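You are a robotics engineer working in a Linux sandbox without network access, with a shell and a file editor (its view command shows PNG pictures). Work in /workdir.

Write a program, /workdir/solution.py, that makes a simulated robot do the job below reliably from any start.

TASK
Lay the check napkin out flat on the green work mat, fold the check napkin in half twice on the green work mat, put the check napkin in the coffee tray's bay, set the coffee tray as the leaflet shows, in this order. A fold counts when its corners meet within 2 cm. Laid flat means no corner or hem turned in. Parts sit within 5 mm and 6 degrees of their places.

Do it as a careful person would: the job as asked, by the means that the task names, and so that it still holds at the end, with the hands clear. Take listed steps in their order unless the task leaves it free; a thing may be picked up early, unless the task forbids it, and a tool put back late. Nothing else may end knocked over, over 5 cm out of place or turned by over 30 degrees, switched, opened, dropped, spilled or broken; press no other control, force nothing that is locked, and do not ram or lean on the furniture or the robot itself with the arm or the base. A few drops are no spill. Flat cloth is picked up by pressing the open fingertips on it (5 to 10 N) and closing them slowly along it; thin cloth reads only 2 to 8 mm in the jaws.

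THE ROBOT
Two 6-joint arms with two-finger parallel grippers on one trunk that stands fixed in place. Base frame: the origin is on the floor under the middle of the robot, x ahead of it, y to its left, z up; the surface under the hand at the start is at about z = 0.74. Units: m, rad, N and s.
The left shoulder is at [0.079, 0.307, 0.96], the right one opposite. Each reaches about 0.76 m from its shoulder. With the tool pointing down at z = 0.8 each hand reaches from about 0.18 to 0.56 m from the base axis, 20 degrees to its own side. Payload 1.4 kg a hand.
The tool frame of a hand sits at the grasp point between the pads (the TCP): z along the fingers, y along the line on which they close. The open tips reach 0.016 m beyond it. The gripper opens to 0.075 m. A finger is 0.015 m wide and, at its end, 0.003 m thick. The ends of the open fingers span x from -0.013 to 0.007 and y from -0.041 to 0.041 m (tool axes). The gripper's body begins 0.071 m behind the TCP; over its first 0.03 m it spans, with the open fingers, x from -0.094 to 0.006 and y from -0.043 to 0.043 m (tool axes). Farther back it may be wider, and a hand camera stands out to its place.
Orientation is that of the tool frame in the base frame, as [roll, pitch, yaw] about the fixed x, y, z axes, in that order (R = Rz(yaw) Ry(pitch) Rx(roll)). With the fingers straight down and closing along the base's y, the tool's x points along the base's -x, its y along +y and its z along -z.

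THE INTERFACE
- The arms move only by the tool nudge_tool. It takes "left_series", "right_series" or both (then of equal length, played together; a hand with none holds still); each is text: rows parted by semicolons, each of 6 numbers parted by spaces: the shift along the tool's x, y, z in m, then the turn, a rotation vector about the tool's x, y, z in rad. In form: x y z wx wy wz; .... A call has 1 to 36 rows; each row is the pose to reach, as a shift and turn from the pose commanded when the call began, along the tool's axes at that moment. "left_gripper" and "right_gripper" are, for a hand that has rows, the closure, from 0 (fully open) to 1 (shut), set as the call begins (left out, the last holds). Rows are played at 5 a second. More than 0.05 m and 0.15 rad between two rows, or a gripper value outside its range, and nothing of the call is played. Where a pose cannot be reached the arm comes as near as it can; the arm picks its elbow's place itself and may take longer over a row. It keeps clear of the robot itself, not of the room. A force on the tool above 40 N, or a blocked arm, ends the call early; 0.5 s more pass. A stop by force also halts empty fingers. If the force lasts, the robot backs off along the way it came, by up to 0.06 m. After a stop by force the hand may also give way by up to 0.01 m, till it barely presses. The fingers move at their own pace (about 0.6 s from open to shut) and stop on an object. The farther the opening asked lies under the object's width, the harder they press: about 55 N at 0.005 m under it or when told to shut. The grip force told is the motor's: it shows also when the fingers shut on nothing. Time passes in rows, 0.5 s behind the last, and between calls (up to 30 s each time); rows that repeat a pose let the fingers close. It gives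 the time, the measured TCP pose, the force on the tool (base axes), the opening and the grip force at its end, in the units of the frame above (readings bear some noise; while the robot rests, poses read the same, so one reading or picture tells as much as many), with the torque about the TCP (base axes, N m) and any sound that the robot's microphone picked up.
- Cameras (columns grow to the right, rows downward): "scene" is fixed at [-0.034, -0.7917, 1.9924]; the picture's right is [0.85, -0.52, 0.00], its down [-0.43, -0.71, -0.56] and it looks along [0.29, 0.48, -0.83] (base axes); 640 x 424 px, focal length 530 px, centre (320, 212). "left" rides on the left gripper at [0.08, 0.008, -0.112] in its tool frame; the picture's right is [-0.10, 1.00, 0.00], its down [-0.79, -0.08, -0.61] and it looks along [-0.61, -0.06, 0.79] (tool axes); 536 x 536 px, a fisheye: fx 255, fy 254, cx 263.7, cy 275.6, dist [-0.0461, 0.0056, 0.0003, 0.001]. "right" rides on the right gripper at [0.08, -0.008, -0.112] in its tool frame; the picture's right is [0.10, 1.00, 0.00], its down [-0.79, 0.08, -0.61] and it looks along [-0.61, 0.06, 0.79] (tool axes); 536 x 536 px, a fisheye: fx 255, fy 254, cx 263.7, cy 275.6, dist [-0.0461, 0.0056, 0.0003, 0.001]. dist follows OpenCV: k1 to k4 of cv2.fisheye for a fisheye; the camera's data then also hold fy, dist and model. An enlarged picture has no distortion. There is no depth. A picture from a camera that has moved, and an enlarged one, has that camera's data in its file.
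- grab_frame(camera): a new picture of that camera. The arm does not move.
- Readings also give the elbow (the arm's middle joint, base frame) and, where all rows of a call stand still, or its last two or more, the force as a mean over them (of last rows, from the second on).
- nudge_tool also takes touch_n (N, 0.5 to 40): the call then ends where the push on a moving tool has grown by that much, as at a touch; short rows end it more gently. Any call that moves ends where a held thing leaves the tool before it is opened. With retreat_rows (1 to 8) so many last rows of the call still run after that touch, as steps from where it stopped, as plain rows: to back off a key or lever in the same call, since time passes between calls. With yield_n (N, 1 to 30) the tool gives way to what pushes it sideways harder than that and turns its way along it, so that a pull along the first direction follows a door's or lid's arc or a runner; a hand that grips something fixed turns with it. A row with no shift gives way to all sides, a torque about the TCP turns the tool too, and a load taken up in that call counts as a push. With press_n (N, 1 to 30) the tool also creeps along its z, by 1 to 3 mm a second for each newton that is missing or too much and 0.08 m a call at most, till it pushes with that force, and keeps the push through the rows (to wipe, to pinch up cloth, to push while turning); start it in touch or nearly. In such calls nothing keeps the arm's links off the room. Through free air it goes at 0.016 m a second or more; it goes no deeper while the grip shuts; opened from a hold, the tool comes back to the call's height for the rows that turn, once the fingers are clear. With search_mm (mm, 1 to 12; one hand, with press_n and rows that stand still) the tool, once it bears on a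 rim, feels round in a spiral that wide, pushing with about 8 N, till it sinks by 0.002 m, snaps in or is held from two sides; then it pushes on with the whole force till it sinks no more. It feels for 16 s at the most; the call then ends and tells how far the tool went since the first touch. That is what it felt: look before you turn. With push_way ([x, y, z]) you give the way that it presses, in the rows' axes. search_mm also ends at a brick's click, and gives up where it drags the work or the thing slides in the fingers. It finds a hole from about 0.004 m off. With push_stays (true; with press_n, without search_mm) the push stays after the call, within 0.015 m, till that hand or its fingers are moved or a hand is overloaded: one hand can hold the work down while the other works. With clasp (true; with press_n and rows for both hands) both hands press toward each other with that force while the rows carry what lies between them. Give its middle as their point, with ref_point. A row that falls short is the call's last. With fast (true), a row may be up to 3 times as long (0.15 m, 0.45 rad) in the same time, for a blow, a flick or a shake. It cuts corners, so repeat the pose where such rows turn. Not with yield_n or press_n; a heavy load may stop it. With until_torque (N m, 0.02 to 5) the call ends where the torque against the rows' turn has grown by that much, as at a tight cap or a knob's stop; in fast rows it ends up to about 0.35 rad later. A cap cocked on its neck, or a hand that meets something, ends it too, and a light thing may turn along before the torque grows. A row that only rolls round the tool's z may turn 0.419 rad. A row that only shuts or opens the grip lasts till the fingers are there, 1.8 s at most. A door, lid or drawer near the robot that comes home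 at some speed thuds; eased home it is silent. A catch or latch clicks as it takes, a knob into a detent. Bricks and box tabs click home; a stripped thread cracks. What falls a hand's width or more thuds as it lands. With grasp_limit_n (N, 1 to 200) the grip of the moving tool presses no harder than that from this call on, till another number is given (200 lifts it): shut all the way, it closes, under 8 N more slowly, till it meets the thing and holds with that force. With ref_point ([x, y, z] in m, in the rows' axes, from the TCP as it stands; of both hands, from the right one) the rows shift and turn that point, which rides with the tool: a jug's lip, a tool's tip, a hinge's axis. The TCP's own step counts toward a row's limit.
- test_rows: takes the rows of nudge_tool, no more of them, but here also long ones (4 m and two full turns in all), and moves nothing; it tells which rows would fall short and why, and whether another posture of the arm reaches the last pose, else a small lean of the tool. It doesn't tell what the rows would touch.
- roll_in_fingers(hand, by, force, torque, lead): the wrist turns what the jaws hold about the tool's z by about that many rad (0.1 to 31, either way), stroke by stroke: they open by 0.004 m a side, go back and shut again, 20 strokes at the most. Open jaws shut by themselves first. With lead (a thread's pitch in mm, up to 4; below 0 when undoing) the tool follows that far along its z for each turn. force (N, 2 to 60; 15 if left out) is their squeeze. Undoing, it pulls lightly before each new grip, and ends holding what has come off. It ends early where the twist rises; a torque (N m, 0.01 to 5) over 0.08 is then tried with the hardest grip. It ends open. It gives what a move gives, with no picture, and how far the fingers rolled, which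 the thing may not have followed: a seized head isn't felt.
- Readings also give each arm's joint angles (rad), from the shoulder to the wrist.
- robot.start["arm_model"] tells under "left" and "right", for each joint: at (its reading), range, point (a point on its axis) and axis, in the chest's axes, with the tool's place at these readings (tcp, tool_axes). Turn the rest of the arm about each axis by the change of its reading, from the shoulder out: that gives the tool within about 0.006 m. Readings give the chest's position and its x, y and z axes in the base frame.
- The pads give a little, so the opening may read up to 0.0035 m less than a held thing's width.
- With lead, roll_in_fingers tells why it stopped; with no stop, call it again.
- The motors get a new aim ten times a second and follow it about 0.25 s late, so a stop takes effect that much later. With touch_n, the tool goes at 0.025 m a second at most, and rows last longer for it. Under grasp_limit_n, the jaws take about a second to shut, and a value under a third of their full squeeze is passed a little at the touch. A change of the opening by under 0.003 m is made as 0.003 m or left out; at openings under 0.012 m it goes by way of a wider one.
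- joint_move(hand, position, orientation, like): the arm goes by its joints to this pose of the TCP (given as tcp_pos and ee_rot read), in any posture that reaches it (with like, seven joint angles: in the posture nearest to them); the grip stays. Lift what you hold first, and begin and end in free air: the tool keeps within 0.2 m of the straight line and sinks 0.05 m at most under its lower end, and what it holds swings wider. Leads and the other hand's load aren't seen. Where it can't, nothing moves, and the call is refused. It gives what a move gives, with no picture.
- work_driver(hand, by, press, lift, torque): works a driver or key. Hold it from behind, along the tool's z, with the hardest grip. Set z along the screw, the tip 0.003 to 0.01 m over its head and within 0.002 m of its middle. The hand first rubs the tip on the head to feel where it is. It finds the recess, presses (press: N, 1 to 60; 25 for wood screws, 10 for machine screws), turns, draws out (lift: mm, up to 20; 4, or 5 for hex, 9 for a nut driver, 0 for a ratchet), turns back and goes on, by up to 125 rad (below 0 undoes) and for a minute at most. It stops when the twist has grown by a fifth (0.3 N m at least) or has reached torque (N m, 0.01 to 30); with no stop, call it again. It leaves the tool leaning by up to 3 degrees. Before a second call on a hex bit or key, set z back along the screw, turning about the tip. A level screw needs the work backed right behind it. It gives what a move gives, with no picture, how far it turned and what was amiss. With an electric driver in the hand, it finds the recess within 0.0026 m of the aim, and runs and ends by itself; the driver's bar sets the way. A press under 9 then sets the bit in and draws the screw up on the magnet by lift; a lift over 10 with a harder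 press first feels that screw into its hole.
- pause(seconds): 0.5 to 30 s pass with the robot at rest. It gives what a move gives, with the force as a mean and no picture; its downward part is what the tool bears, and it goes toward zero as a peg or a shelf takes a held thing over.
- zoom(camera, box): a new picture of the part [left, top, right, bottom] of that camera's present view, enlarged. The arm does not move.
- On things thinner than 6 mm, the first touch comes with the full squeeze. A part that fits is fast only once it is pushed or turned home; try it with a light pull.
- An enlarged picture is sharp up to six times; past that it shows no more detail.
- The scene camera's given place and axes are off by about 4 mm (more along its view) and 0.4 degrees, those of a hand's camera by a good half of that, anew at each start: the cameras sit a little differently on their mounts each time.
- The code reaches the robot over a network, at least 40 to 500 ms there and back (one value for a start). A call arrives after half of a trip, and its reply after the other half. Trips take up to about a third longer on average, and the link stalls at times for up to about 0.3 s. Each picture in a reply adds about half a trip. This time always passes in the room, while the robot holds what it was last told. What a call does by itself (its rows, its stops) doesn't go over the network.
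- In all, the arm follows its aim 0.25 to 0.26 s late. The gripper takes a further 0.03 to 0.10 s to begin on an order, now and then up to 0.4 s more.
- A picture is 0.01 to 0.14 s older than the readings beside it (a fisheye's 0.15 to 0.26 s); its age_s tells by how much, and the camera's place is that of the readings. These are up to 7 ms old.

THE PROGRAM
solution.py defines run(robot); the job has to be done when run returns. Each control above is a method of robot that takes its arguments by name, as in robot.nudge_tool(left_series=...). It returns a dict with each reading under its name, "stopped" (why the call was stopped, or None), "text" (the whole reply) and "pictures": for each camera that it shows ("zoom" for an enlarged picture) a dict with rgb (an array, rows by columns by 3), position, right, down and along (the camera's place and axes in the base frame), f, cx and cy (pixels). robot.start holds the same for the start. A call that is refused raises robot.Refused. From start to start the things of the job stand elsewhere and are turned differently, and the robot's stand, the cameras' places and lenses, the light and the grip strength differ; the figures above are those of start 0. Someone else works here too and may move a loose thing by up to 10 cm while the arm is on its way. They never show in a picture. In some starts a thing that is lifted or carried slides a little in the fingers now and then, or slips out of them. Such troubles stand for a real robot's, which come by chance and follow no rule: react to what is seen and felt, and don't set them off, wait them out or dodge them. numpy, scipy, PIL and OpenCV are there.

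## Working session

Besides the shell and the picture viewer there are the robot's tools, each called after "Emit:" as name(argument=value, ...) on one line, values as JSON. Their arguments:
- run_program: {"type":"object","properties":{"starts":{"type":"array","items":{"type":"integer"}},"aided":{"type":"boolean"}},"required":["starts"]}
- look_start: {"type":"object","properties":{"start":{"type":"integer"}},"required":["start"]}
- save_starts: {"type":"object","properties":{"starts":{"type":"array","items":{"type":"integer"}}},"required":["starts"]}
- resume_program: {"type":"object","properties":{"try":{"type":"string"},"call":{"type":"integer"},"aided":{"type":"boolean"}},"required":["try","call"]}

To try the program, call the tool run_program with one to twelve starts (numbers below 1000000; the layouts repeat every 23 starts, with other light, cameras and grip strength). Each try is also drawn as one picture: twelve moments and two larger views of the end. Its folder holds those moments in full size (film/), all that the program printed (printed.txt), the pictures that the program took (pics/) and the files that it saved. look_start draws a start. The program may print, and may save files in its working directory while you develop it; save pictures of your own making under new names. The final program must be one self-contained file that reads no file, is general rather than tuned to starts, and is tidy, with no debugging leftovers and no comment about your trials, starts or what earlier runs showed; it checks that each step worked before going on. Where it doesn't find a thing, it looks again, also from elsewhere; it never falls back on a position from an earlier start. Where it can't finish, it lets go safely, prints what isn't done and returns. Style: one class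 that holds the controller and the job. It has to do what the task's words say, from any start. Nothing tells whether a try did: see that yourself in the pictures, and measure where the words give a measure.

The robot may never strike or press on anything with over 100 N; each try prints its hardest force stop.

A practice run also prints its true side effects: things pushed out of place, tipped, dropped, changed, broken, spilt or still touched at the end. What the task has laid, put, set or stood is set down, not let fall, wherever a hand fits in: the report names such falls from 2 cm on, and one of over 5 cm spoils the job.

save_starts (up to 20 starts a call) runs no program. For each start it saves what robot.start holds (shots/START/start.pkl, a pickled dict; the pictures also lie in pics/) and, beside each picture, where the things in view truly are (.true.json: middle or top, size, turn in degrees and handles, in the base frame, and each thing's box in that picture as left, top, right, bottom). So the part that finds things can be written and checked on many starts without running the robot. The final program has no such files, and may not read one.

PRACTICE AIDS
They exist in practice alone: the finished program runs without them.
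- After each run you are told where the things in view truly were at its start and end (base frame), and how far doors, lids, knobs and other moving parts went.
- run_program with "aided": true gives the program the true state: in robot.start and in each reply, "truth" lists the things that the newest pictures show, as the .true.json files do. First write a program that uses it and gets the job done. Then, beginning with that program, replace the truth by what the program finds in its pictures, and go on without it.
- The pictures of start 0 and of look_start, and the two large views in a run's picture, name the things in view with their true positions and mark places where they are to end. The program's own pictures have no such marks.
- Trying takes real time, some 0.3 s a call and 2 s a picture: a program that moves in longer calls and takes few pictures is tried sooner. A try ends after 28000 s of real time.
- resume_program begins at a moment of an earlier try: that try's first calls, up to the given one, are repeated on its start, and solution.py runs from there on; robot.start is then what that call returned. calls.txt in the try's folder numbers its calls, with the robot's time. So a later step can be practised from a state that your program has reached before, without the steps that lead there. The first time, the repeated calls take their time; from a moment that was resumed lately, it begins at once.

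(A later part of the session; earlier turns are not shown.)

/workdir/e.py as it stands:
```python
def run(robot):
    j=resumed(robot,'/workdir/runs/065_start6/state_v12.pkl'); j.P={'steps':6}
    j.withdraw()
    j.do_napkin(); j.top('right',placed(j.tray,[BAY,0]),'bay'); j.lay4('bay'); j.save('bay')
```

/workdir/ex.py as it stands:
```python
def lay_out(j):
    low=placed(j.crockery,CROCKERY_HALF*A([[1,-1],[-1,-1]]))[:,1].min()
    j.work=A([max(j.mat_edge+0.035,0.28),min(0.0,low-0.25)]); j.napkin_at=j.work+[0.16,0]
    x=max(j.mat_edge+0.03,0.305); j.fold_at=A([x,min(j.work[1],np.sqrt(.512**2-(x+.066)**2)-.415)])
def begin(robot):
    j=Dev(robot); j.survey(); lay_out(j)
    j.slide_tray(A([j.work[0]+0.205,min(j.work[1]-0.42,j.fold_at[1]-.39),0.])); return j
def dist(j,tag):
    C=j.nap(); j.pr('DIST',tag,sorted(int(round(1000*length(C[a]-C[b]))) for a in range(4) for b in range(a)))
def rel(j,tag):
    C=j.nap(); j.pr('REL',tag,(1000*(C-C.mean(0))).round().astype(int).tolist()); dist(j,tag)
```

```bash
cd /workdir && wc -l src/*.py ex.py e.py && cat src/a_head.py src/k_motion.py
```

```text
   52 src/a_head.py
  197 src/b_geom.py
   89 src/c_tray.py
  198 src/d_napkin.py
   88 src/dev.py
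  401 src/k_motion.py
  355 src/l_cloth.py
   11 ex.py
    4 e.py
 1395 total
"""Lay a napkin flat, fold it twice, put it in the coffee tray's bay and set the tray.

Lengths are in metres. Headings and leans given as plain numbers are in degrees. A hand's pose
is (place of the fingertips, tool axes), both in the base frame and corrected by the calibration.
"""
from itertools import permutations, product

import cv2
import numpy as np
from scipy.ndimage import binary_fill_holes, map_coordinates
from scipy.optimize import least_squares
from scipy.spatial.transform import Rotation

HANDS = ("left", "right")
SIDE = {"left": 1, "right": -1}
UP = np.array([0.0, 0.0, 1.0])
TABLE = 0.74
CLEAR = TABLE + 0.115           # fingertips at this height pass over everything on the mat
MAT_DEPTH = 0.51

# The arms.
TIP = 0.016                     # from the TCP to the fingertips
JAW = 0.075
JOINTS = [0, 1, 3, 4, 5, 6]     # the readings also list a joint that never moves
STIFFNESS = np.array([80.0, 80.0, 80.0, 10.0, 10.0, 10.0])
FRICTION_LAG = np.array([0.004, 0.013, 0.010, 0.008, 0.005, 0.007])
# Balls (x, y, z, radius) that cover a hand, from the fingertips and in the tool's axes.
BULK = np.array([[-0.015, 0, -0.04, 0.028], [-0.065, 0, -0.085, 0.035], [-0.044, 0, -0.1, 0.055],
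                 [-0.06, 0.035, -0.11, 0.035], [-0.06, -0.035, -0.11, 0.035], [-0.044, 0, -0.16, 0.045],
                 [-0.044, 0, -0.21, 0.055], [0.08, 0, -0.128, 0.028]])
# How far off an arm may be: its joints, its fingertips at the home pose, its camera's mount.
ARM_SPREAD = np.array([0.008, 0.012, 0.016, 0.05, 0.025, 0.04] + [0.003] * 6)

# The coffee tray, in its own frame: x from its middle toward the cork insert.
TRAY_HALF = np.array([0.215, 0.125])
BAY = -0.095
BAY_FLOOR = TABLE + 0.006
CORK_TOP = TABLE + 0.018
CORK_SPAN = (0.020, 0.208, 0.118)
HOLES = {"far left": (0.155, 0.075, 0.023), "far middle": (0.155, 0.0, 0.028),
         "far right": (0.155, -0.075, 0.023), "near left": (0.065, 0.075, 0.026),
         "near middle": (0.065, 0.0, 0.022), "near right": (0.065, -0.075, 0.026)}
CROCKERY_HALF = np.array([0.18, 0.095])


NAPKIN = 0.328
CHECK = 0.0296                  # the period of its pattern
PINCH = 0.04                    # the jaws' opening that takes up one layer
STUB = 0.04                     # from a corner to a pinch on its hem; nearer, the corner curls
SCOOP = 0.054                   # the jaws' opening that takes all layers at an edge
PLEAT = 0.049                   # how much of the cloth they gather there
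CELL = 0.002                    # of the maps in which it is measured

class Trouble(Exception):
    """A step did not work."""


class CoffeeJob:
    """Controls the two arms and does the job."""

    def __init__(self, robot):
        self.robot = robot
        self.reply = robot.start
        self.arms = {hand: self.make_arm(hand) for hand in HANDS}
        self.mounts = {hand: self.mount(hand, robot.start["pictures"][hand]) for hand in HANDS}
        self.goal = {}
        self.sightings = []     # of the cork insert; the calibration rests on them
        self.trays = []         # each pose in which the coffee tray was seen, the present one last
        self.tray_moved = True
        self.mat_edge = None
        self.crockery = None
        self.tried = []         # where the napkin was last taken hold of
        for hand in HANDS:
            self.take_reading_as_goal(hand)

    # ------------------------------------------------------------ moving

    def make_arm(self, hand):
        model, chest = self.reply["arm_model"][hand], np.array(self.reply["chest position"])
        limits = np.array(model["range"])[JOINTS]
        arm = {"at": np.array(model["at"])[JOINTS], "axis": unit(np.array(model["axis"])[JOINTS]),
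               "point": np.array(model["point"])[JOINTS] + chest, "tcp": model["tcp"] + chest,
               "axes": Rotation.from_matrix(np.transpose(model["tool_axes"])).as_matrix(),
               "low": limits[:, 0] + [0.1, 0.1, 0.45, 0.1, 0.1, 0.06],
               "high": limits[:, 1] - [0.1, 0.1, 0.1, 0.07, 0.1, 0.06], "error": np.zeros(12)}
        return {**arm, "home": inverse(arm, [0.35, 0.3 * SIDE[hand], 0.9], pointing(0))[0]}

    def shoulder(self, hand):
        return self.arms[hand]["point"][0, :2]

    def reading(self, hand):
        """Joint angles, TCP and tool axes as the motors tell them."""
        return (np.array(self.reply[f"{hand}_joint angles"])[JOINTS],
                np.array(self.reply[f"{hand}_tcp_pos"]),
                Rotation.from_euler("xyz", self.reply[f"{hand}_ee_rot"]).as_matrix())

    def corrected(self, hand, reading, error):
        joints, tcp, axes = reading
        model_tcp, model_axes = forward(self.arms[hand], joints[None])[:2]
        tip, true_axes, _ = true_pose(self.arms[hand], joints[None], error)
        return tip[0] + tcp - model_tcp[0], true_axes[0] @ model_axes[0].T @ axes

    def pose(self, hand):
        return self.corrected(hand, self.reading(hand), self.arms[hand]["error"])

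    def width(self, hand):
        return self.reply[f"{hand}_grip_width"]

    def take_reading_as_goal(self, hand):
        joints, tcp, axes = self.reading(hand)
        self.arms[hand].update(joints=joints, sent=joints, aim=(tcp, axes), lag=np.zeros(6))
        self.goal[hand] = self.pose(hand)

    def move(self, paths, pace=0.045, hold=0, opening=None, push=None, **options):
        """Lead hands through poses, in step with each other. Paths maps a hand to one pose or to
        a list; opening maps a hand to its jaws' width; push to a force that it ends with."""
        paths = {h: path if isinstance(path, list) else [path] for h, path in paths.items()}
        rows = {hand: [self.goal[hand]] for hand in paths}
        for targets in zip(*paths.values()):
            legs = [(rows[hand][-1], target) for hand, target in zip(paths, targets)]
            turns = [rotation_vector(start[1].T @ end[1]) for start, end in legs]
            count = int(np.ceil(max(1, *(length(end[0] - start[0]) / pace for start, end in legs),
                                    *(length(turn) / 0.13 for turn in turns))))
            for hand, (start, end), turn in zip(paths, legs, turns):
                rows[hand] += [(start[0] + share * (end[0] - start[0]), start[1] @ rotation(share * turn))
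                               for share in np.arange(1, count + 1) / count]
        plans = {hand: leaning_inverse(self.arms[hand], *map(np.array, zip(*rows[hand][1:])))
                 for hand in paths}
        if not all(reached.all() for _, reached in plans.values()):
            raise Trouble("a pose is out of reach")
        series = {}
        for hand, (joints, _) in plans.items():
            arm, series[hand] = self.arms[hand], []
            for row in joints:
                arm["lag"] = np.clip(arm["lag"] + row - arm["joints"], -FRICTION_LAG, FRICTION_LAG)
                arm["joints"] = row
                series[hand].append(row + arm["lag"])
            if push and hand in push:
                jacobian = true_pose(arm, joints[-1:], arm["error"])[2][0]
                bend = jacobian[:, :3] @ push[hand] / STIFFNESS
                series[hand][-1] = series[hand][-1] + (len(joints) == 1) * bend
                series[hand] += [series[hand][-1] + share * bend for share in (0.5, 1.0) if len(joints) > 1]
            self.goal[hand] = rows[hand][-1]
        count = max(map(len, series.values())) + hold
        self.play({hand: joints + joints[-1:] * (count - len(joints))
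                   for hand, joints in series.items()}, opening, **options)

    def play(self, series, opening=None, slips=False, **options):
        """Send rows of joint angles as tool poses, within the limits of a row and of a call."""
        knots = {h: np.array([self.arms[h]["sent"], *rows]) for h, rows in series.items()}
        needs = []
        for hand, joints in knots.items():
            tcp, axes = forward(self.arms[hand], joints)[:2]
            needs += [length(np.diff(tcp, axis=0)) / 0.047,
                      length(rotation_vector(axes[:-1].transpose(0, 2, 1) @ axes[1:])) / 0.142]
        counts = np.maximum(np.ceil(np.max(needs, 0)), 1).astype(int)
        fine = {hand: np.vstack([np.linspace(a, b, n + 1)[1:] for a, b, n in zip(q, q[1:], counts)])
                for hand, q in knots.items()}
        for hand, width in (opening or {}).items():
            options[f"{hand}_gripper"] = float(np.clip(1 - width / JAW, 0, 1))
        for first in range(0, counts.sum(), 36):
            for hand, joints in fine.items():
                arm, joints = self.arms[hand], joints[first:first + 36]
                tcp, axes = forward(arm, joints)[:2]
                start, frame = arm["aim"]
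                rows = np.c_[(tcp - start) @ frame, rotation_vector(frame.T @ axes)]
                options[f"{hand}_series"] = ";".join(" ".join(f"{v:.6f}" for v in row) for row in rows)
                arm.update(sent=joints[-1], aim=(tcp[-1], axes[-1]))
            self.reply = self.robot.nudge_tool(**options)
            if self.reply["stopped"] or any("out of reach" in key for key in self.reply):
                for hand in series:
                    self.take_reading_as_goal(hand)
                if slips and "left the tool" in (self.reply["stopped"] or ""):
                    self.pr("SLIP")
                    return self.play({hand: [joints[-1]] for hand, joints in fine.items()})
                raise Trouble(self.reply["stopped"] or "an arm fell short")

    def jaws(self, opening, rows=1, **options):
        self.play({hand: [self.arms[hand]["sent"]] * rows for hand in opening}, opening, **options)

    def settle(self, hands, within=0.002, tries=3):
        """Work against the joints' friction till the fingertips stand over their goals."""
        for _ in range(tries):
            series = {}
            for hand in hands:
                arm, (tip, axes) = self.arms[hand], self.pose(hand)
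                want, want_axes, jacobian = (x[0] for x in true_pose(arm, arm["joints"][None], arm["error"]))
                if length((want - tip) * [1, 1, 0.4]) > within:
                    miss = np.linalg.solve(jacobian.T, np.r_[want - tip, rotation_vector(want_axes @ axes.T)])
                    trail = (arm["sent"] - arm["joints"] + miss) * np.sign(miss)
                    lag = np.sign(miss) * np.clip(trail, 0.7 * FRICTION_LAG, 3 * FRICTION_LAG)
                    arm["lag"] = np.where(np.abs(miss) > 0.002, lag, arm["sent"] - arm["joints"])
                    series[hand] = [arm["joints"] + arm["lag"]]
            if not series:
                return
            self.play(series)

    def raised(self, hand, z=CLEAR):
        tip, axes = self.goal[hand]
        return at_height(tip, max(tip[2], z)), axes

    def travel(self, targets, height=CLEAR, **options):
        """Go up, across and down to poses."""
        self.move({hand: [self.raised(hand, height), (at_height(tip, max(tip[2], height)), axes), (tip, axes)]
                   for hand, (tip, axes) in targets.items()}, **options)

    def parked(self, hand):
        return at_height(self.shoulder(hand) + 0.24 * way(35 * SIDE[hand]), 0.97), pointing(20 * SIDE[hand], 10)

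    def stance(self, hand, place, headings, heights=(TABLE, CLEAR), lean_cost=0.7, most_lean=45):
        """The cheapest (heading, lean) in which the hand reaches a place at these heights, or None.
        Headings holds (heading, cost) pairs."""
        bearing = heading_of(place[:2] - self.shoulder(hand))
        options = sorted((cost + lean_cost * lean + 0.1 * abs(wrap(heading - bearing)), wrap(heading), lean)
                         for heading, cost in headings if abs(wrap(heading - bearing)) < 108
                         for lean in range(0, most_lean + 1, 5))
        if not options:
            return None
        axes = np.array([pointing(heading, lean - 5) for _, heading, lean in options])   # pressing bends the wrist
        good = np.all([inverse(self.arms[hand], np.tile(at_height(place, z), (len(axes), 1)), axes)[1]
                       for z in heights], 0)
        return options[good.argmax()][1:] if good.any() else None

    def room(self, poses, spare=0.0):
        """How far the arms in these poses stay from the crockery and, less a spare, from each other."""
        balls = []
        for hand, (tip, axes) in poses.items():
            joints = leaning_inverse(self.arms[hand], tip[None], axes[None])[0]
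            tip, axes, _ = true_pose(self.arms[hand], joints, self.arms[hand]["error"])
            elbow, wrist = forward(self.arms[hand], joints)[2][0, 2:4]
            balls.append(np.r_[np.c_[tip + BULK[:, :3] @ axes[0].T, BULK[:, 3]],
                               np.c_[np.linspace(elbow, wrist, 6), np.full(6, 0.045)]])
        every = np.vstack(balls)
        beyond = np.c_[np.abs(unplaced(self.crockery, every)) - CROCKERY_HALF + 0.02, every[:, 2] - TABLE - 0.082]
        gaps = [length(np.maximum(beyond, 0)) - every[:, 3]]
        gaps += [length(a[:, None, :3] - b[:, :3]) - a[:, None, 3] - b[:, 3] - spare for a, b in permutations(balls, 2)]
        return min(gap.min() for gap in gaps)

    def attempt(self, action, *arguments, **options):
        """Whether an action goes through."""
        try:
            action(*arguments, **options)
        except (Trouble, self.robot.Refused) as trouble:
            self.pr("ATTEMPT", trouble)
            return False
        return True

    def withdraw(self):
        """Take the hands to their parking poses. A call that ended early has left the motors'
        aim unknown, so each is given its pose outright."""
        for hand in HANDS + HANDS[:1]:
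            self.attempt(self.travel, {hand: self.parked(hand)})
        for hand, arm in self.arms.items():
            tcp, axes = arm["aim"]
            self.attempt(lambda: setattr(self, "reply", self.robot.joint_move(
                hand=hand, position=list(tcp), orientation=list(Rotation.from_matrix(axes).as_euler("xyz")),
                like=list(np.insert(arm["sent"], 2, 0)))))
            self.pr("SYNC", hand, self.reply["text"][:150].replace("\n", " "), 1000 * (self.pose(hand)[0] - self.goal[hand][0]))

    # ------------------------------------------------------------ looking

    def look(self, camera):
        """A new view, taken at rest; a hand camera's place is corrected by the calibration."""
        for _ in range(4):
            picture = self.robot.grab_frame(camera=camera)["pictures"][camera]
            view = {**picture, "camera": camera,
                    "axes": np.array([picture[axis] for axis in ("right", "down", "along")])}
            if camera == "scene":
                return view
            view.update(reading=self.reading(camera), opening=self.width(camera), mount=self.mount(camera, picture))
            if length(view["mount"][0] - self.mounts[camera][0]) < 0.001:
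                break
            self.reply = self.robot.pause(seconds=0.5)
        return self.calibrated(view)

    def mount(self, hand, picture):
        """Where a hand's camera sits, from the fingertips and in the tool's axes."""
        _, tcp, axes = self.reading(hand)
        return ((picture["position"] - tcp) @ axes - [0, 0, TIP],
                np.array([picture[axis] for axis in ("right", "down", "along")]) @ axes)

    def calibrated(self, view):
        hand = view["camera"]
        if hand == "scene":
            return view
        error = self.arms[hand]["error"]
        tip, axes = self.corrected(hand, view["reading"], error)
        return {**view, "hand": (tip, axes), "position": tip + axes @ (view["mount"][0] + error[9:]),
                "axes": view["mount"][1] @ axes.T}

    def viewpoint(self, hand, place, z=1.03, back=0.10, turn=0.0):
        """A pose from which the hand's camera sees a place clear of the fingers."""
        offset = place[:2] - self.shoulder(hand)
        reach = np.clip(length(offset) - back, 0.2, 0.42)
        lean = 20 + 60 * max(0, length(offset) - back - reach)
        return (at_height(self.shoulder(hand) + reach * unit(offset), z),
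                pointing(heading_of(offset) + turn, min(lean, 45)))

    @property
    def tray(self):
        return self.trays[-1]

    def cork_middle(self):
        return placed(self.tray, [np.mean(CORK_SPAN[:2]), 0])

    def sight_tray(self, view, guess=None):
        """Find the cork insert in a view and add that to the calibration. Gives the coffee tray's
        pose as found and the view with its camera fitted to that pose, or None."""
        camera = view["camera"]
        if guess is None and self.trays:
            guess = self.tray
        if guess is None:
            area = (0.65, -0.2), (0.2, 0.35), np.arange(-48, 49, 4)
        else:
            area = placed(guess, [np.mean(CORK_SPAN[:2]), 0]), (0.13, 0.13), guess[2] + np.arange(-32, 33, 4)
        known = camera == "scene" or any(s["camera"] == camera for s in self.sightings)
        trials = [view] if known else [shifted(view, np.r_[np.radians(tilt) * view["axes"][0], 0, 0, 0],
                                               view["hand"][0]) for tilt in (-8, -4, 0, 4, 8)]
        (score, tray), trial = max(((search_cork(t, *area), t) for t in trials), key=lambda r: r[0][0])
        if score < 0.33:
            return None
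        if camera == "scene":
            pivot, frame = at_height(tray, CORK_TOP), np.eye(3)
            leeway, noise = [0.002, 0.002, 0.1, 0.03, 0.03, 0.001], [1, 1, 0.008, 0.01, 0.01, 1]
        else:
            frame = trial["axes"].T @ view["mount"][1]
            pivot = trial["position"] - frame @ view["mount"][0]
            leeway, noise = [0.03 if known else 0.1] * 2 + [0.1, 0.03, 0.03, 0.015], [0.006] * 3 + [0.0012] * 3
        change, covariance, share, miss = fit_cork(trial, tray, pivot, np.array(leeway))
        if share < 0.9 - score or share < 0.35 or miss > 0.42:
            return None
        if not self.trays or (known and (length(tray[:2] - self.tray[:2]) > 0.035
                                         or abs(tray[2] - self.tray[2]) > 8)):
            self.tray_moved = True
        if self.tray_moved:
            self.trays.append(tray)
            self.tray_moved = False
        back = about_z(tray[2]).T
        self.sightings.append({
            "camera": camera, "reading": view.get("reading", (pivot, frame)), "tray": len(self.trays) - 1,
            "place": back @ (pivot + change[3:] - at_height(tray, 0.0)),
            "axes": back @ rotation(change[:3]) @ frame,
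            "weight": np.linalg.cholesky(np.linalg.inv(4 * covariance + np.diag(np.square(noise)))).T})
        self.calibrate()
        return tray, shifted(trial, change, pivot)

    def calibrate(self):
        """Fit both arms' errors and the coffee tray's poses to the sightings."""
        def misses(state):
            errors, out = dict(zip(HANDS, state[:24].reshape(2, 12))), []
            for arm, error in zip(self.arms.values(), errors.values()):
                at_home = np.diff(forward(arm, arm["home"] + [0 * error[:6], error[:6]])[0], axis=0)[0]
                out.append((error + np.r_[np.zeros(6), at_home, 0, 0, 0]) / ARM_SPREAD)
            for seen in self.sightings:
                tray, camera = state[24:].reshape(-1, 3)[seen["tray"]], seen["camera"]
                place, axes = seen["reading"][-2:]
                if camera != "scene":
                    place, axes = self.corrected(camera, seen["reading"], errors[camera])
                    place = place + axes @ errors[camera][9:]
                turn = about_z(tray[2])
                out.append(seen["weight"] @ np.r_[rotation_vector(turn @ seen["axes"] @ axes.T),
                                                  turn @ seen["place"] + at_height(tray, 0.0) - place])
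            return np.concatenate(out)

        start = np.concatenate([self.arms[hand]["error"] for hand in HANDS] + self.trays)
        scale = np.r_[ARM_SPREAD, ARM_SPREAD, [0.01, 0.01, 2] * len(self.trays)]
        state = least_squares(misses, start, loss="soft_l1", f_scale=2, x_scale=scale, max_nfev=6).x
        self.trays = list(state[24:].reshape(-1, 3))
        for hand, error in zip(HANDS, state[:24].reshape(2, 12)):
            self.arms[hand]["error"] = error

    def survey(self):
        """Find the coffee tray, the mat and the crockery tray, and calibrate both hands."""
        self.travel({hand: self.parked(hand) for hand in HANDS}, opening=dict.fromkeys(HANDS, JAW))
        views = [self.look("scene")]
        self.sight_tray(views[0])
        for hand, other in (("right", "left"), ("left", "right")):
            for attempt, (z, back, turn) in enumerate(((1.03, 0.14, 15), (0.98, 0.06, -15), (1.06, 0.18, 0),
                                                       (0.98, 0.02, 0), (1.06, 0.24, -25))):
                place = self.cork_middle() if self.trays else np.array([0.65, -0.4 + 0.1 * attempt])
                self.travel({hand: self.viewpoint(hand, place, z, back, turn), other: self.parked(other)}, hold=1)
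                views.append(self.look(hand))
                self.sight_tray(views[-1])
                if sum(seen["camera"] == hand for seen in self.sightings) == 2:
                    break
            else:
                raise Trouble(f"the {hand} hand's camera doesn't find the coffee tray")
        for place in ((0.42, 0.25), (0.42, 0.45), (0.5, 0.1)):
            self.travel({"left": self.viewpoint("left", np.array(place))}, hold=1)
            views.append(self.look("left"))
            self.mat_edge, self.crockery, score = survey_mat([self.calibrated(view) for view in views], self.tray)
            self.pr('MAT',self.mat_edge,self.crockery,score)
            if score > 0.5:
                return
        raise Trouble("the crockery tray isn't found")

    # ------------------------------------------------------------ sliding the coffee tray

    def find_tray(self, hand, guess=None):
        for z, back, turn in ((0.96, 0.12, 0), (1.04, 0.16, 20), (1.04, 0.08, -20)):
            cork = placed(self.tray if guess is None else guess, [np.mean(CORK_SPAN[:2]), 0])
            self.travel({hand: self.viewpoint(hand, cork, z, back, turn)}, hold=1)
            if self.sight_tray(self.look(hand), guess) or self.sight_tray(self.look("scene"), guess):
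                return
        raise Trouble("the coffee tray isn't found")

    def rim_grip(self, poses):
        """A place on the bay's rim and the tool's axes, both in the tray's frame, by which the
        right hand can lead the tray through these poses."""
        grips = [((x, side * 0.1215), 0) for x in (-0.06, -0.11, -0.16) for side in (-1, 1)]
        grips += [((-0.2115, 0.0), turn) for turn in (90, -90)]
        for lean in (0, 10, 20, 30):
            for place, turn in grips:
                tips = [at_height(placed(pose, place), z) for pose in poses for z in (TABLE + 0.008, CLEAR)]
                axes = [pointing(pose[2] + turn, lean) for pose in poses for _ in range(2)]
                if min(tip[0] for tip in tips) > 0.2 and inverse(self.arms["right"], tips, axes)[1].all():
                    return np.array(place), pointing(turn, lean)
        raise Trouble("the coffee tray's rim is out of reach")

    def slide_tray(self, target, within=0.02):
        """Slide the coffee tray over the table by its rim to a pose."""
        hand = "right"
        for _ in range(4):
            if length(self.tray[:2] - target[:2]) < within and abs(self.tray[2] - target[2]) < 8:
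                return
            nearer = min(self.tray[0], target[0])
            route = [np.r_[nearer, self.tray[1:]], np.r_[nearer, target[1:]], target]
            place, axes = self.rim_grip([self.tray] + route)

            def on_rim(pose, z=TABLE + 0.0095):
                return at_height(placed(pose, place), z), about_z(pose[2]) @ axes

            self.travel({hand: on_rim(self.tray, TABLE + 0.07), "left": self.parked("left")},
                        opening={hand: 0.036}, hold=1)
            planned = self.tray
            self.sight_tray(self.look(hand))
            if length(self.tray[:2] - planned[:2]) > 0.02:
                continue
            self.move({hand: [on_rim(self.tray, TABLE + 0.04), on_rim(self.tray)]}, pace=0.02)
            self.settle([hand], within=0.003, tries=2)
            self.jaws({hand: 0}, grasp_limit_n=200)
            if 0.003 < self.width(hand) < 0.012:
                start = self.tray
                steps = np.vstack([np.linspace(a, b, 6)[1:] for a, b in zip([start] + route, route)
                                   if length((b - a) * [1, 1, 0.002]) > 0.005])
                self.move({hand: [on_rim(pose) for pose in steps]}, pace=0.025)
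                guess = target
            else:
                guess = self.tray
            self.jaws({hand: 0.03})
            self.tray_moved = True
            self.find_tray(hand, guess)
        raise Trouble("the coffee tray doesn't go where it should")
```

```bash
cd /workdir && cat src/l_cloth.py
```

```text
    # ------------------------------------------------------------ handling the napkin

    def read_napkin(self, view, middle, half=0.29):
        off_limits = [(self.tray, TRAY_HALF + 0.008), (self.crockery, CROCKERY_HALF + 0.008)]
        return read_napkin(view, middle, off_limits, half)

    def find_napkin(self):
        """Look at the napkin from above, and from elsewhere till a view shows all of it."""
        work = self.work + [NAPKIN / 2, 0]
        place, best = self.napkin_at, None
        for hand, z, back, aside in (("right", 1.04, 0.12, 0), ("right", 1.08, 0.12, -0.15), ("left", 1.06, 0.12, 0.1),
                                     ("left", 1.08, 0.18, 0.25), ("right", 1.08, 0.18, -0.3)):
            place = place if best or place is self.napkin_at and not aside else work + [0, aside]
            self.travel({h: self.viewpoint(h, place, z, back) if h == hand else self.parked(h) for h in HANDS}, hold=1)
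            napkin = self.read_napkin(self.look(hand), place)
            if napkin and (not best or napkin["area"] > best["area"] or napkin["cut"].sum() < 8):
                best, place = napkin, napkin["middle"]
                if napkin["cut"].sum() < 8:
                    break
        if not best:
            raise Trouble("the napkin isn't found")
        self.napkin_at = best["middle"]
        return best

    def refined(self, hand, napkin, place):
        """A place on the napkin, corrected by a close look from the hand that hovers over it."""
        closer = self.read_napkin(self.look(hand), place, 0.25)
        ahead = -0.012 * self.goal[hand][1][:2, 0]
        shift, fit = shift_between(napkin, closer, place + ahead) if closer else (np.zeros(2), 0)
        self.pr("SHIFT", hand, shift, fit)
        if fit < 0.7 or length(shift) > 0.035:
            raise Trouble("the napkin has moved")
        return place + shift

    def holds_cloth(self, hand):
        return 0.0007 < self.width(hand) < 0.02

    def press_on_cloth(self, grips, shifts=None):
        """Press the fingertips on the mat. The arms give a little toward their shoulders."""
        poses = {}
        for hand, (place, *stance) in grips.items():
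            place = place + 0.002 * unit(place - self.shoulder(hand)) + (shifts[hand] if shifts else 0)
            poses[hand] = standing(place, 0.002, *stance)
        self.move(poses, pace=0.015, push=dict.fromkeys(grips, -7 * UP), slips=True)

    def work_jaws(self, grips, start, end, outward):
        """Take the pressed jaws from one opening to another, while each hand moves so that only
        its outward fingertip slides."""
        for width in np.linspace(start, end, 5)[1:]:
            self.press_on_cloth(grips, {hand: (width - start) / 2 * outward[hand] for hand in grips})
            self.jaws(dict.fromkeys(grips, width), grasp_limit_n=30, slips=True)

    def hover(self, grips, opening):
        """Go over grips, which map a hand to (place, heading, lean[, tilt]), to look closely."""
        poses = {hand: standing(place, 0.085, *stance) for hand, (place, *stance) in grips.items()}
        self.travel({**{hand: self.parked(hand) for hand in HANDS}, **poses},
                    opening=dict.fromkeys(grips, opening), hold=1)

    def pinch(self, napkin, grips, outward=None):
        """Pinch up the napkin at the grips over which the hands hover. With outward, only the
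        fingertip on that side slides."""
        grips = {hand: (self.refined(hand, napkin, place), *stance) for hand, (place, *stance) in grips.items()}
        self.move({hand: standing(place, 0.022, *stance) for hand, (place, *stance) in grips.items()}, pace=0.03)
        self.settle(grips, within=0.002, tries=2)
        self.press_on_cloth(grips)
        self.snap("press")
        if outward:
            self.work_jaws(grips, SCOOP, 0, outward)
        for limit in (30, 200):
            self.jaws(dict.fromkeys(grips, 0), grasp_limit_n=limit, slips=True)
        self.snap("shut")
        self.move({hand: self.raised(hand, TABLE + 0.012) for hand in grips}, pace=0.01, slips=True)
        self.pr("W", [self.width(hand) for hand in grips])
        if not all(map(self.holds_cloth, grips)):
            raise Trouble("a pinch came up empty")

    def scoop(self, napkin, edge, inward, heading):
        """Take all layers at an edge: one fingertip holds them down while the other, set on the
        mat beside them, pushes them up against it. Gives the place of the grip."""
        grips = {"right": (edge + (PLEAT - SCOOP / 2) * inward, heading, 0, 2.5 * inward @ way(heading + 90))}
        self.hover(grips, SCOOP)
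        self.pinch(napkin, grips, {"right": -inward})
        return self.goal["right"][0][:2]

    def glide(self, places, z, *stance):
        """Lead the right hand's fingertips through places, keeping them closely at one height."""
        extra = self.goal["right"][0][2] - self.pose("right")[0][2]
        for place in places:
            self.move({"right": standing(place, z + np.clip(extra, -0.004, 0.008), *stance)}, pace=0.015)
            extra += 0.6 * (standing(place, z, *stance)[0][2] - self.pose("right")[0][2])

    def let_go(self, opening=PINCH):
        self.jaws(dict.fromkeys(HANDS, opening))
        self.snap("open")
        self.move({hand: self.raised(hand) for hand in HANDS})

    def span(self):
        return length(self.pose("left")[0] - self.pose("right")[0])

    def held(self, grips, middle, z, span, along=90, lean=10):
        """Both hands' poses, with the line from the right to the left one turned to a heading."""
        turn = wrap(along - heading_of(grips["left"][0] - grips["right"][0]))
        poses = {}
        for hand, (_, heading, _) in grips.items():
            place = middle + SIDE[hand] * span / 2 * way(along)
            bearing = heading_of(place - self.shoulder(hand))
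            heading = bearing + np.clip(wrap(heading - bearing) + turn, -103, 103)
            facing = -SIDE[hand] * way(along) @ way(heading)
            poses[hand] = at_height(place, TABLE + z), pointing(heading, lean + facing * np.clip(250 * (0.24 - span), 0, 25))
        return poses

    def lay(self, grips, start, end, drop, span, tilt, lean=10):
        """Lay what hangs by its drop from both hands, drawing it from one place to another. The
        fingertips tilt ahead, so that a hem can't roll under, or back, so that a fold lies even."""
        run, back = length(end - start), unit(start - end)
        spare = max(run - drop - 0.02, 0)
        steps = [(run, drop + 0.015, 0), (run - 0.03 - 0.7 * spare, drop - 0.015 - 0.2 * spare, 0),
                 (0.058 + 0.5 * spare, 0.055, 1), (0.008 + 0.5 * spare, 0.02, 1), (0.004, 0.012, 1), (0, 0.006, 1)]
        poses = [{hand: (tip, rotation(share * np.radians(tilt) * np.cross(UP, np.r_[back, 0])) @ axes)
                  for hand, (tip, axes) in self.held(grips, end + s * back, z, span, lean=lean).items()}
                 for s, z, share in steps]
        self.move(poses[0], pace=0.035, hold=3)
        self.move({hand: [pose[hand] for pose in poses[1:]] for hand in HANDS}, pace=0.028)
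        self.snap("down")

    def grips_near(self, hand, napkin, tip, line):
        """Grips on a tip of the outline, as (cost, (place, heading, lean)). A pinch takes best
        where it closes along the weave with both fingertips on the cloth."""
        places = napkin["places"][napkin["mask"] & (length(napkin["places"] - tip) < 0.06)]
        places = places[np.argsort(length(places - tip))]
        weave = looked_up(napkin, "weave", places).mean()
        inward = unit(places.mean(0) - tip)
        options = [(tip + 0.02 * inward, heading_of(inward) + turn, cost)
                   for turn, cost in ((0, 50), (180, 55), (45, 75), (-45, 75), (90, 90), (-90, 90))]
        for heading in np.degrees(np.angle(weave)) / 4 + np.arange(0, 360, 90) if abs(weave) > 0.4 else ():
            feet = placed(np.r_[0, 0, heading], [[-0.006, 0.02], [0.01, 0.02], [-0.006, -0.02], [0.01, -0.02]])
            fits = looked_up(napkin, "depth", places[:, None] + feet).min(1) > 0.005
            if fits.any() and length(places[fits.argmax()] - tip) < 0.048:
                options.append((places[fits.argmax()], heading, 12 * abs(np.sin(np.radians(heading - line)))))
        grips = []
        for place, heading, cost in sorted(options, key=lambda option: option[2]):
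            stance = len(grips) < 3 and self.stance(
                hand, place, [(heading + turn, abs(turn)) for turn in (0, 10, -10)], most_lean=40)
            for lean in (stance[1], stance[1] + 20) if stance else ():
                if lean <= 40:
                    grips.append((cost + 0.7 * lean, (place, stance[0], lean)))
        return grips

    def has_room(self, grips):
        """Whether the hands can take these grips and carry the napkin by them."""
        span = length(grips["left"][0] - grips["right"][0])
        poses = [{hand: standing(place, z, *stance) for hand, (place, *stance) in grips.items()} for z in (0, 0.11)]
        poses.append(self.held(grips, self.work + [0.15, 0], 0.33, span - PINCH))
        return span > 0.12 and all(self.room(pose, spare=0.025) > 0.008 for pose in poses)

    def hem_grips(self, napkin, tried):
        """Grips that close along the best hem near its two ends, or None. Hems near the places
        in tried come last."""
        plans = []
        for worth, ends in hems_of(napkin) if napkin["area"] > 0.37 else ():
            grips = {}
            for hand, (place, heading) in zip(HANDS, sorted(ends, key=lambda end: -end[0][1])):
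                heading = wrap(2 * (heading + 90)) / 2
                stance = self.stance(hand, place, [(heading + turn, abs(turn)) for turn in (0, 10, -10)], most_lean=40)
                if stance:
                    grips[hand] = place, *stance
            if len(grips) == 2 and self.has_room(grips):
                middle = (ends[0][0] + ends[1][0]) / 2
                cost = sum(0.1 * abs(heading) + 0.2 * lean for _, heading, lean in grips.values())
                cost += sum(70 * (length(middle - place) < 0.07) for place in tried)
                plans.append((500 * worth - cost, len(plans), grips))
                self.pr("  hem", round(500 * worth), round(cost), [(g[0].round(3), round(g[1]), g[2]) for g in grips.values()])
        return max(plans)[2] if plans and max(plans)[0] > 0 else None

    def tip_grips(self, napkin, tried):
        """Grips on both ends of the napkin's longest reach that the hands can get at."""
        pairs = [(length(left - right) - 0.1 * abs(unit(left - right)[0])
                  - sum(0.2 * (length((left + right) / 2 - place) < 0.03) for place in tried), left, right)
                 for left, right in permutations(tips_of(napkin), 2) if left[1] > right[1]]
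        for _, left, right in sorted(pairs, key=lambda pair: -pair[0]):
            line = heading_of(left - right)
            choices = product(self.grips_near("left", napkin, left, line), self.grips_near("right", napkin, right, line))
            for choice in sorted(choices, key=lambda choice: choice[0][0] + choice[1][0]):
                grips = dict(zip(HANDS, (grip for _, grip in choice)))
                if self.has_room(grips):
                    return grips
        raise Trouble("the napkin is out of reach")

    def hang(self, grips, middle):
        """Lift the napkin and draw it taut between the hands. Gives their distance."""
        over = np.array([self.work[0] + 0.15, middle])
        span = min(self.span() - 0.006, 0.28)
        self.travel(self.held(grips, over, 0.345, span), height=TABLE + 0.15, pace=0.035)
        while span < 0.34 and span - self.span() < 0.006:
            span += 0.008 if span < 0.25 else 0.015
            self.move(self.held(grips, over, 0.345, span))
        self.pr("SPAN", span, self.span())
        self.nap("hang")
        return self.span() - 0.003

    def spread_by_tips(self, napkin, grips):
        """Lift the heap by two tips and draw it out toward the robot. Gives where it was held."""
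        self.hover(grips, PINCH)
        self.pinch(napkin, grips)
        span = self.hang(grips, self.work[1])
        end = self.work + [0.026, 0]
        self.lay(grips, self.work + [0.36, 0], end, 0.24 if span > 0.3 else 0.3, span, 30)
        self.let_go()
        return end

    def spread_by_hem(self, napkin, grips):
        """Lift the napkin by a hem, lay it down with the same face up and stroke out the pinches.
        Gives where it was held."""
        left, right = (grips[hand][0] for hand in HANDS)
        away = (napkin["middle"] - left) @ way(heading_of(left - right) + 90) > 0
        self.hover(grips, PINCH)
        self.pinch(napkin, {"left": grips["left"]})
        tip, axes = self.goal["left"]
        self.move({"left": (at_height(tip[:2] + 0.015 * unit(right - left), TABLE + 0.04), axes)}, pace=0.015)
        self.pinch(napkin, {"right": grips["right"]})
        span = self.hang(grips, self.work[1])
        near = self.work[0]
        start, end = np.array([[x, self.work[1]] for x in (
            (max(near - 0.04, 0.22), near + 0.31) if away else (near + 0.36, near + 0.01))])
        down = {}
        for hand in HANDS:
            place = end + SIDE[hand] * span / 2 * way(90)
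            down[hand] = place, *(self.stance(hand, place, [(0, 0), (-10 * SIDE[hand], 10)], (TABLE, TABLE + 0.05)) or (0, 45))
        self.lay(grips, start, end, 0.32, span, max(lean for _, _, lean in down.values()) - 10 if away else 0)
        self.press_on_cloth(down)
        self.work_jaws(down, 0, PINCH + 0.002, {hand: SIDE[hand] * way(90) for hand in HANDS})
        self.snap("ironed")
        self.move({hand: self.raised(hand) for hand in HANDS})
        return end

    def spread(self, napkin):
        """One pass toward lying flat: by a hem if one can be had, else by two tips."""
        grips, spread = self.hem_grips(napkin, self.tried), self.spread_by_hem
        if not grips:
            grips, spread = self.tip_grips(napkin, self.tried), self.spread_by_tips
        self.tried = self.tried[-3:] + [(grips["left"][0] + grips["right"][0]) / 2]
        self.tried = [spread(napkin, grips)]
        self.napkin_at = self.work + [NAPKIN / 2, 0]

    def fold_lengthwise(self, napkin):
        """Pinch up both ends of the middle line, lift the napkin by them and lay it down double."""
        middles = side_middles(napkin)
        first = (middles @ way(90)).argmax()
        right, left = halving_thread(napkin, heading_of(middles[first] - middles[first - 2]))
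        line = heading_of(left - right)
        grips = {hand: (end - SIDE[hand] * 0.012 * way(line), line + 90 + 90 * SIDE[hand], 10)
                 for hand, end in zip(HANDS, (left, right))}
        self.hover(grips, PINCH)
        self.pinch(napkin, grips)
        left, right = (self.goal[hand][0][:2] for hand in HANDS)
        span = length(left - right)
        self.move(self.held(grips, (left + right) / 2, 0.205, span, line), pace=0.025)
        self.pr("SPAN", span, self.span())
        self.nap("hang")
        self.lay(grips, self.fold_at + [0.255, 0], self.fold_at, 0.175, span, -25)
        self.let_go(0.02)
        self.napkin_at = self.fold_at + [NAPKIN / 4, 0]

    def fold_over(self, napkin):
        """Carry one end of the doubled napkin over onto the other and stroke it out. The outer
        layer has the longer way round the fold, so the end at which it stands out is taken."""
        hand = "right"
        right, left = sorted(side_middles(napkin), key=lambda middle: middle[1])[::3]
        heading = heading_of(left - right) - 90
        near, far = halving_thread(napkin, heading)
        fold, hems = sorted(side_middles(napkin), key=lambda middle: middle[0])[::3]
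        self.pr("SLANT %.0f" % (2000 * (far - hems - near + fold) @ unit(left - right)))
        start, end = (right, left) if (far - hems - near + fold) @ (left - right) > 0 else (left, right)
        across = unit(end - start)
        landing = end - (PLEAT + 0.002) * across
        self.hover({hand: (landing, heading)}, SCOOP)
        landing = self.refined(hand, napkin, landing)
        grip = self.scoop(napkin, start, across, heading)
        radius = length(landing - grip) / 2
        self.move({hand: [standing(grip + (1 - np.cos(angle)) / 2 * (landing - grip),
                                   0.013 + 0.85 * radius * np.sin(angle) ** 1.3, heading)
                          for angle in np.radians([15, 35, 60, 90, 120, 145, 165, 180])]}, pace=0.02)
        self.snap("down")
        self.lay4("down")
        self.jaws({hand: 0.05})
        stance = self.stance(hand, landing + 0.09 * across, [(heading, 0)], (TABLE + 0.01,)) or (heading, 45)
        self.glide([landing + ahead * across for ahead in (0.006, 0.03, 0.055, 0.085)], 0.013, *stance)
        self.snap("swept")
        self.lay4("swept")
        corner = landing + (PLEAT - 0.012) * across + 0.062 * way(heading)
        stance = self.stance(hand, corner, [(heading, 0)], (TABLE,)) or (heading, 45)
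        self.travel({hand: standing(corner - 0.04 * across, 0.018, *stance)}, TABLE + 0.055, opening={hand: 0})
        self.glide([corner - back * across for back in (0.03, 0.015, 0)], 0.013, *stance)
        self.lay4("stroked")
        self.press_on_cloth({hand: (corner, *stance)})
        self.move({hand: self.raised(hand)})
        self.napkin_at = end - NAPKIN / 4 * across

    def put_in_bay(self, napkin):
        """Take the folded napkin by its far hems, turn it to the right and draw it over the rim
        into the bay. Held by its hems, its layers can't shift."""
        hand = "right"
        folds, hems = sorted(side_middles(napkin), key=lambda middle: middle[0])[::3]
        heading = heading_of(hems - folds) + 90
        grip = self.scoop(napkin, hems, unit(folds - hems), heading)
        self.travel({hand: standing(grip + [0.01, 0], 0.06, heading)}, TABLE + 0.06, pace=0.022)
        left = way(self.tray[2] + 90)
        end = placed(self.tray, [BAY, 0]) - (NAPKIN / 4 - PLEAT) * left
        rim = end + 0.19 * left
        turned = grip + min(length(rim - grip) / 2, 0.1) * unit(rim - grip) + [0.03, 0]
        self.move({hand: [standing(turned, 0.06, (heading + 2 * self.tray[2]) / 3)] + [
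            standing(place, z, self.tray[2]) for place, z in ((rim, 0.06), (end + 0.04 * left, 0.06), (end, 0.026))]},
            pace=0.022)
        self.jaws({hand: 0.06})
        self.move({hand: self.raised(hand)})

    def folds_in(self, napkin):
        """How many even folds the napkin's outline shows, or None where it isn't neat."""
        corners, short, stray = quadrangle(napkin)
        sides = np.sort(length(corners - np.roll(corners, 1, 0)))
        self.pr("QUAD area %.2f" % napkin["area"], corners.round(3).tolist(), "short", short.round(3), "stray %.3f" % stray, "sides", sides.round(3))
        for folds, (parts, leeway) in enumerate((([1, 1, 1, 1], 0.009), ([2, 2, 1, 1], 0.012), ([2, 2, 2, 2], 0.016))):
            if max(short.max(), stray) < leeway and np.abs(sides - NAPKIN / np.array(parts)).max() < leeway + 0.007:
                return folds
        return None

    def release_napkin(self):
        """After a failed step: set the napkin down, open the jaws and take the hands apart."""
        apart = 0.02 * unit((self.pose("left")[0] - self.pose("right")[0]) * [1, 1, 0])
        if self.room(self.goal) < 0.03:
            self.attempt(self.move, {hand: (tip + SIDE[hand] * apart, axes) for hand, (tip, axes) in self.goal.items()})
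        holding = {hand: (at_height(tip, min(tip[2], TABLE + 0.03)), axes)
                   for hand, (tip, axes) in self.goal.items() if self.holds_cloth(hand)}
        if holding:
            self.attempt(self.move, holding, pace=0.03)
        self.attempt(self.let_go)
        self.withdraw()

    def do_napkin(self):
        """Flatten, fold and stow the napkin. A step that leaves it untidy starts this anew."""
        folds = None
        for _ in range(self.P.get("steps", 24)):
            try:
                napkin = self.find_napkin()
                seen = self.folds_in(napkin)
                folds = seen if seen == 0 or (folds is not None and seen in (folds, folds + 1)) else None
                self.lay4("folds %s" % folds)
                if folds == 2:
                    return self.put_in_bay(napkin)
                {None: self.spread, 0: self.fold_lengthwise, 1: self.fold_over}[folds](napkin)
            except Trouble as trouble:
                self.pr("FAILED", trouble)
                self.release_napkin()
        raise Trouble("the napkin doesn't come out neat")
```

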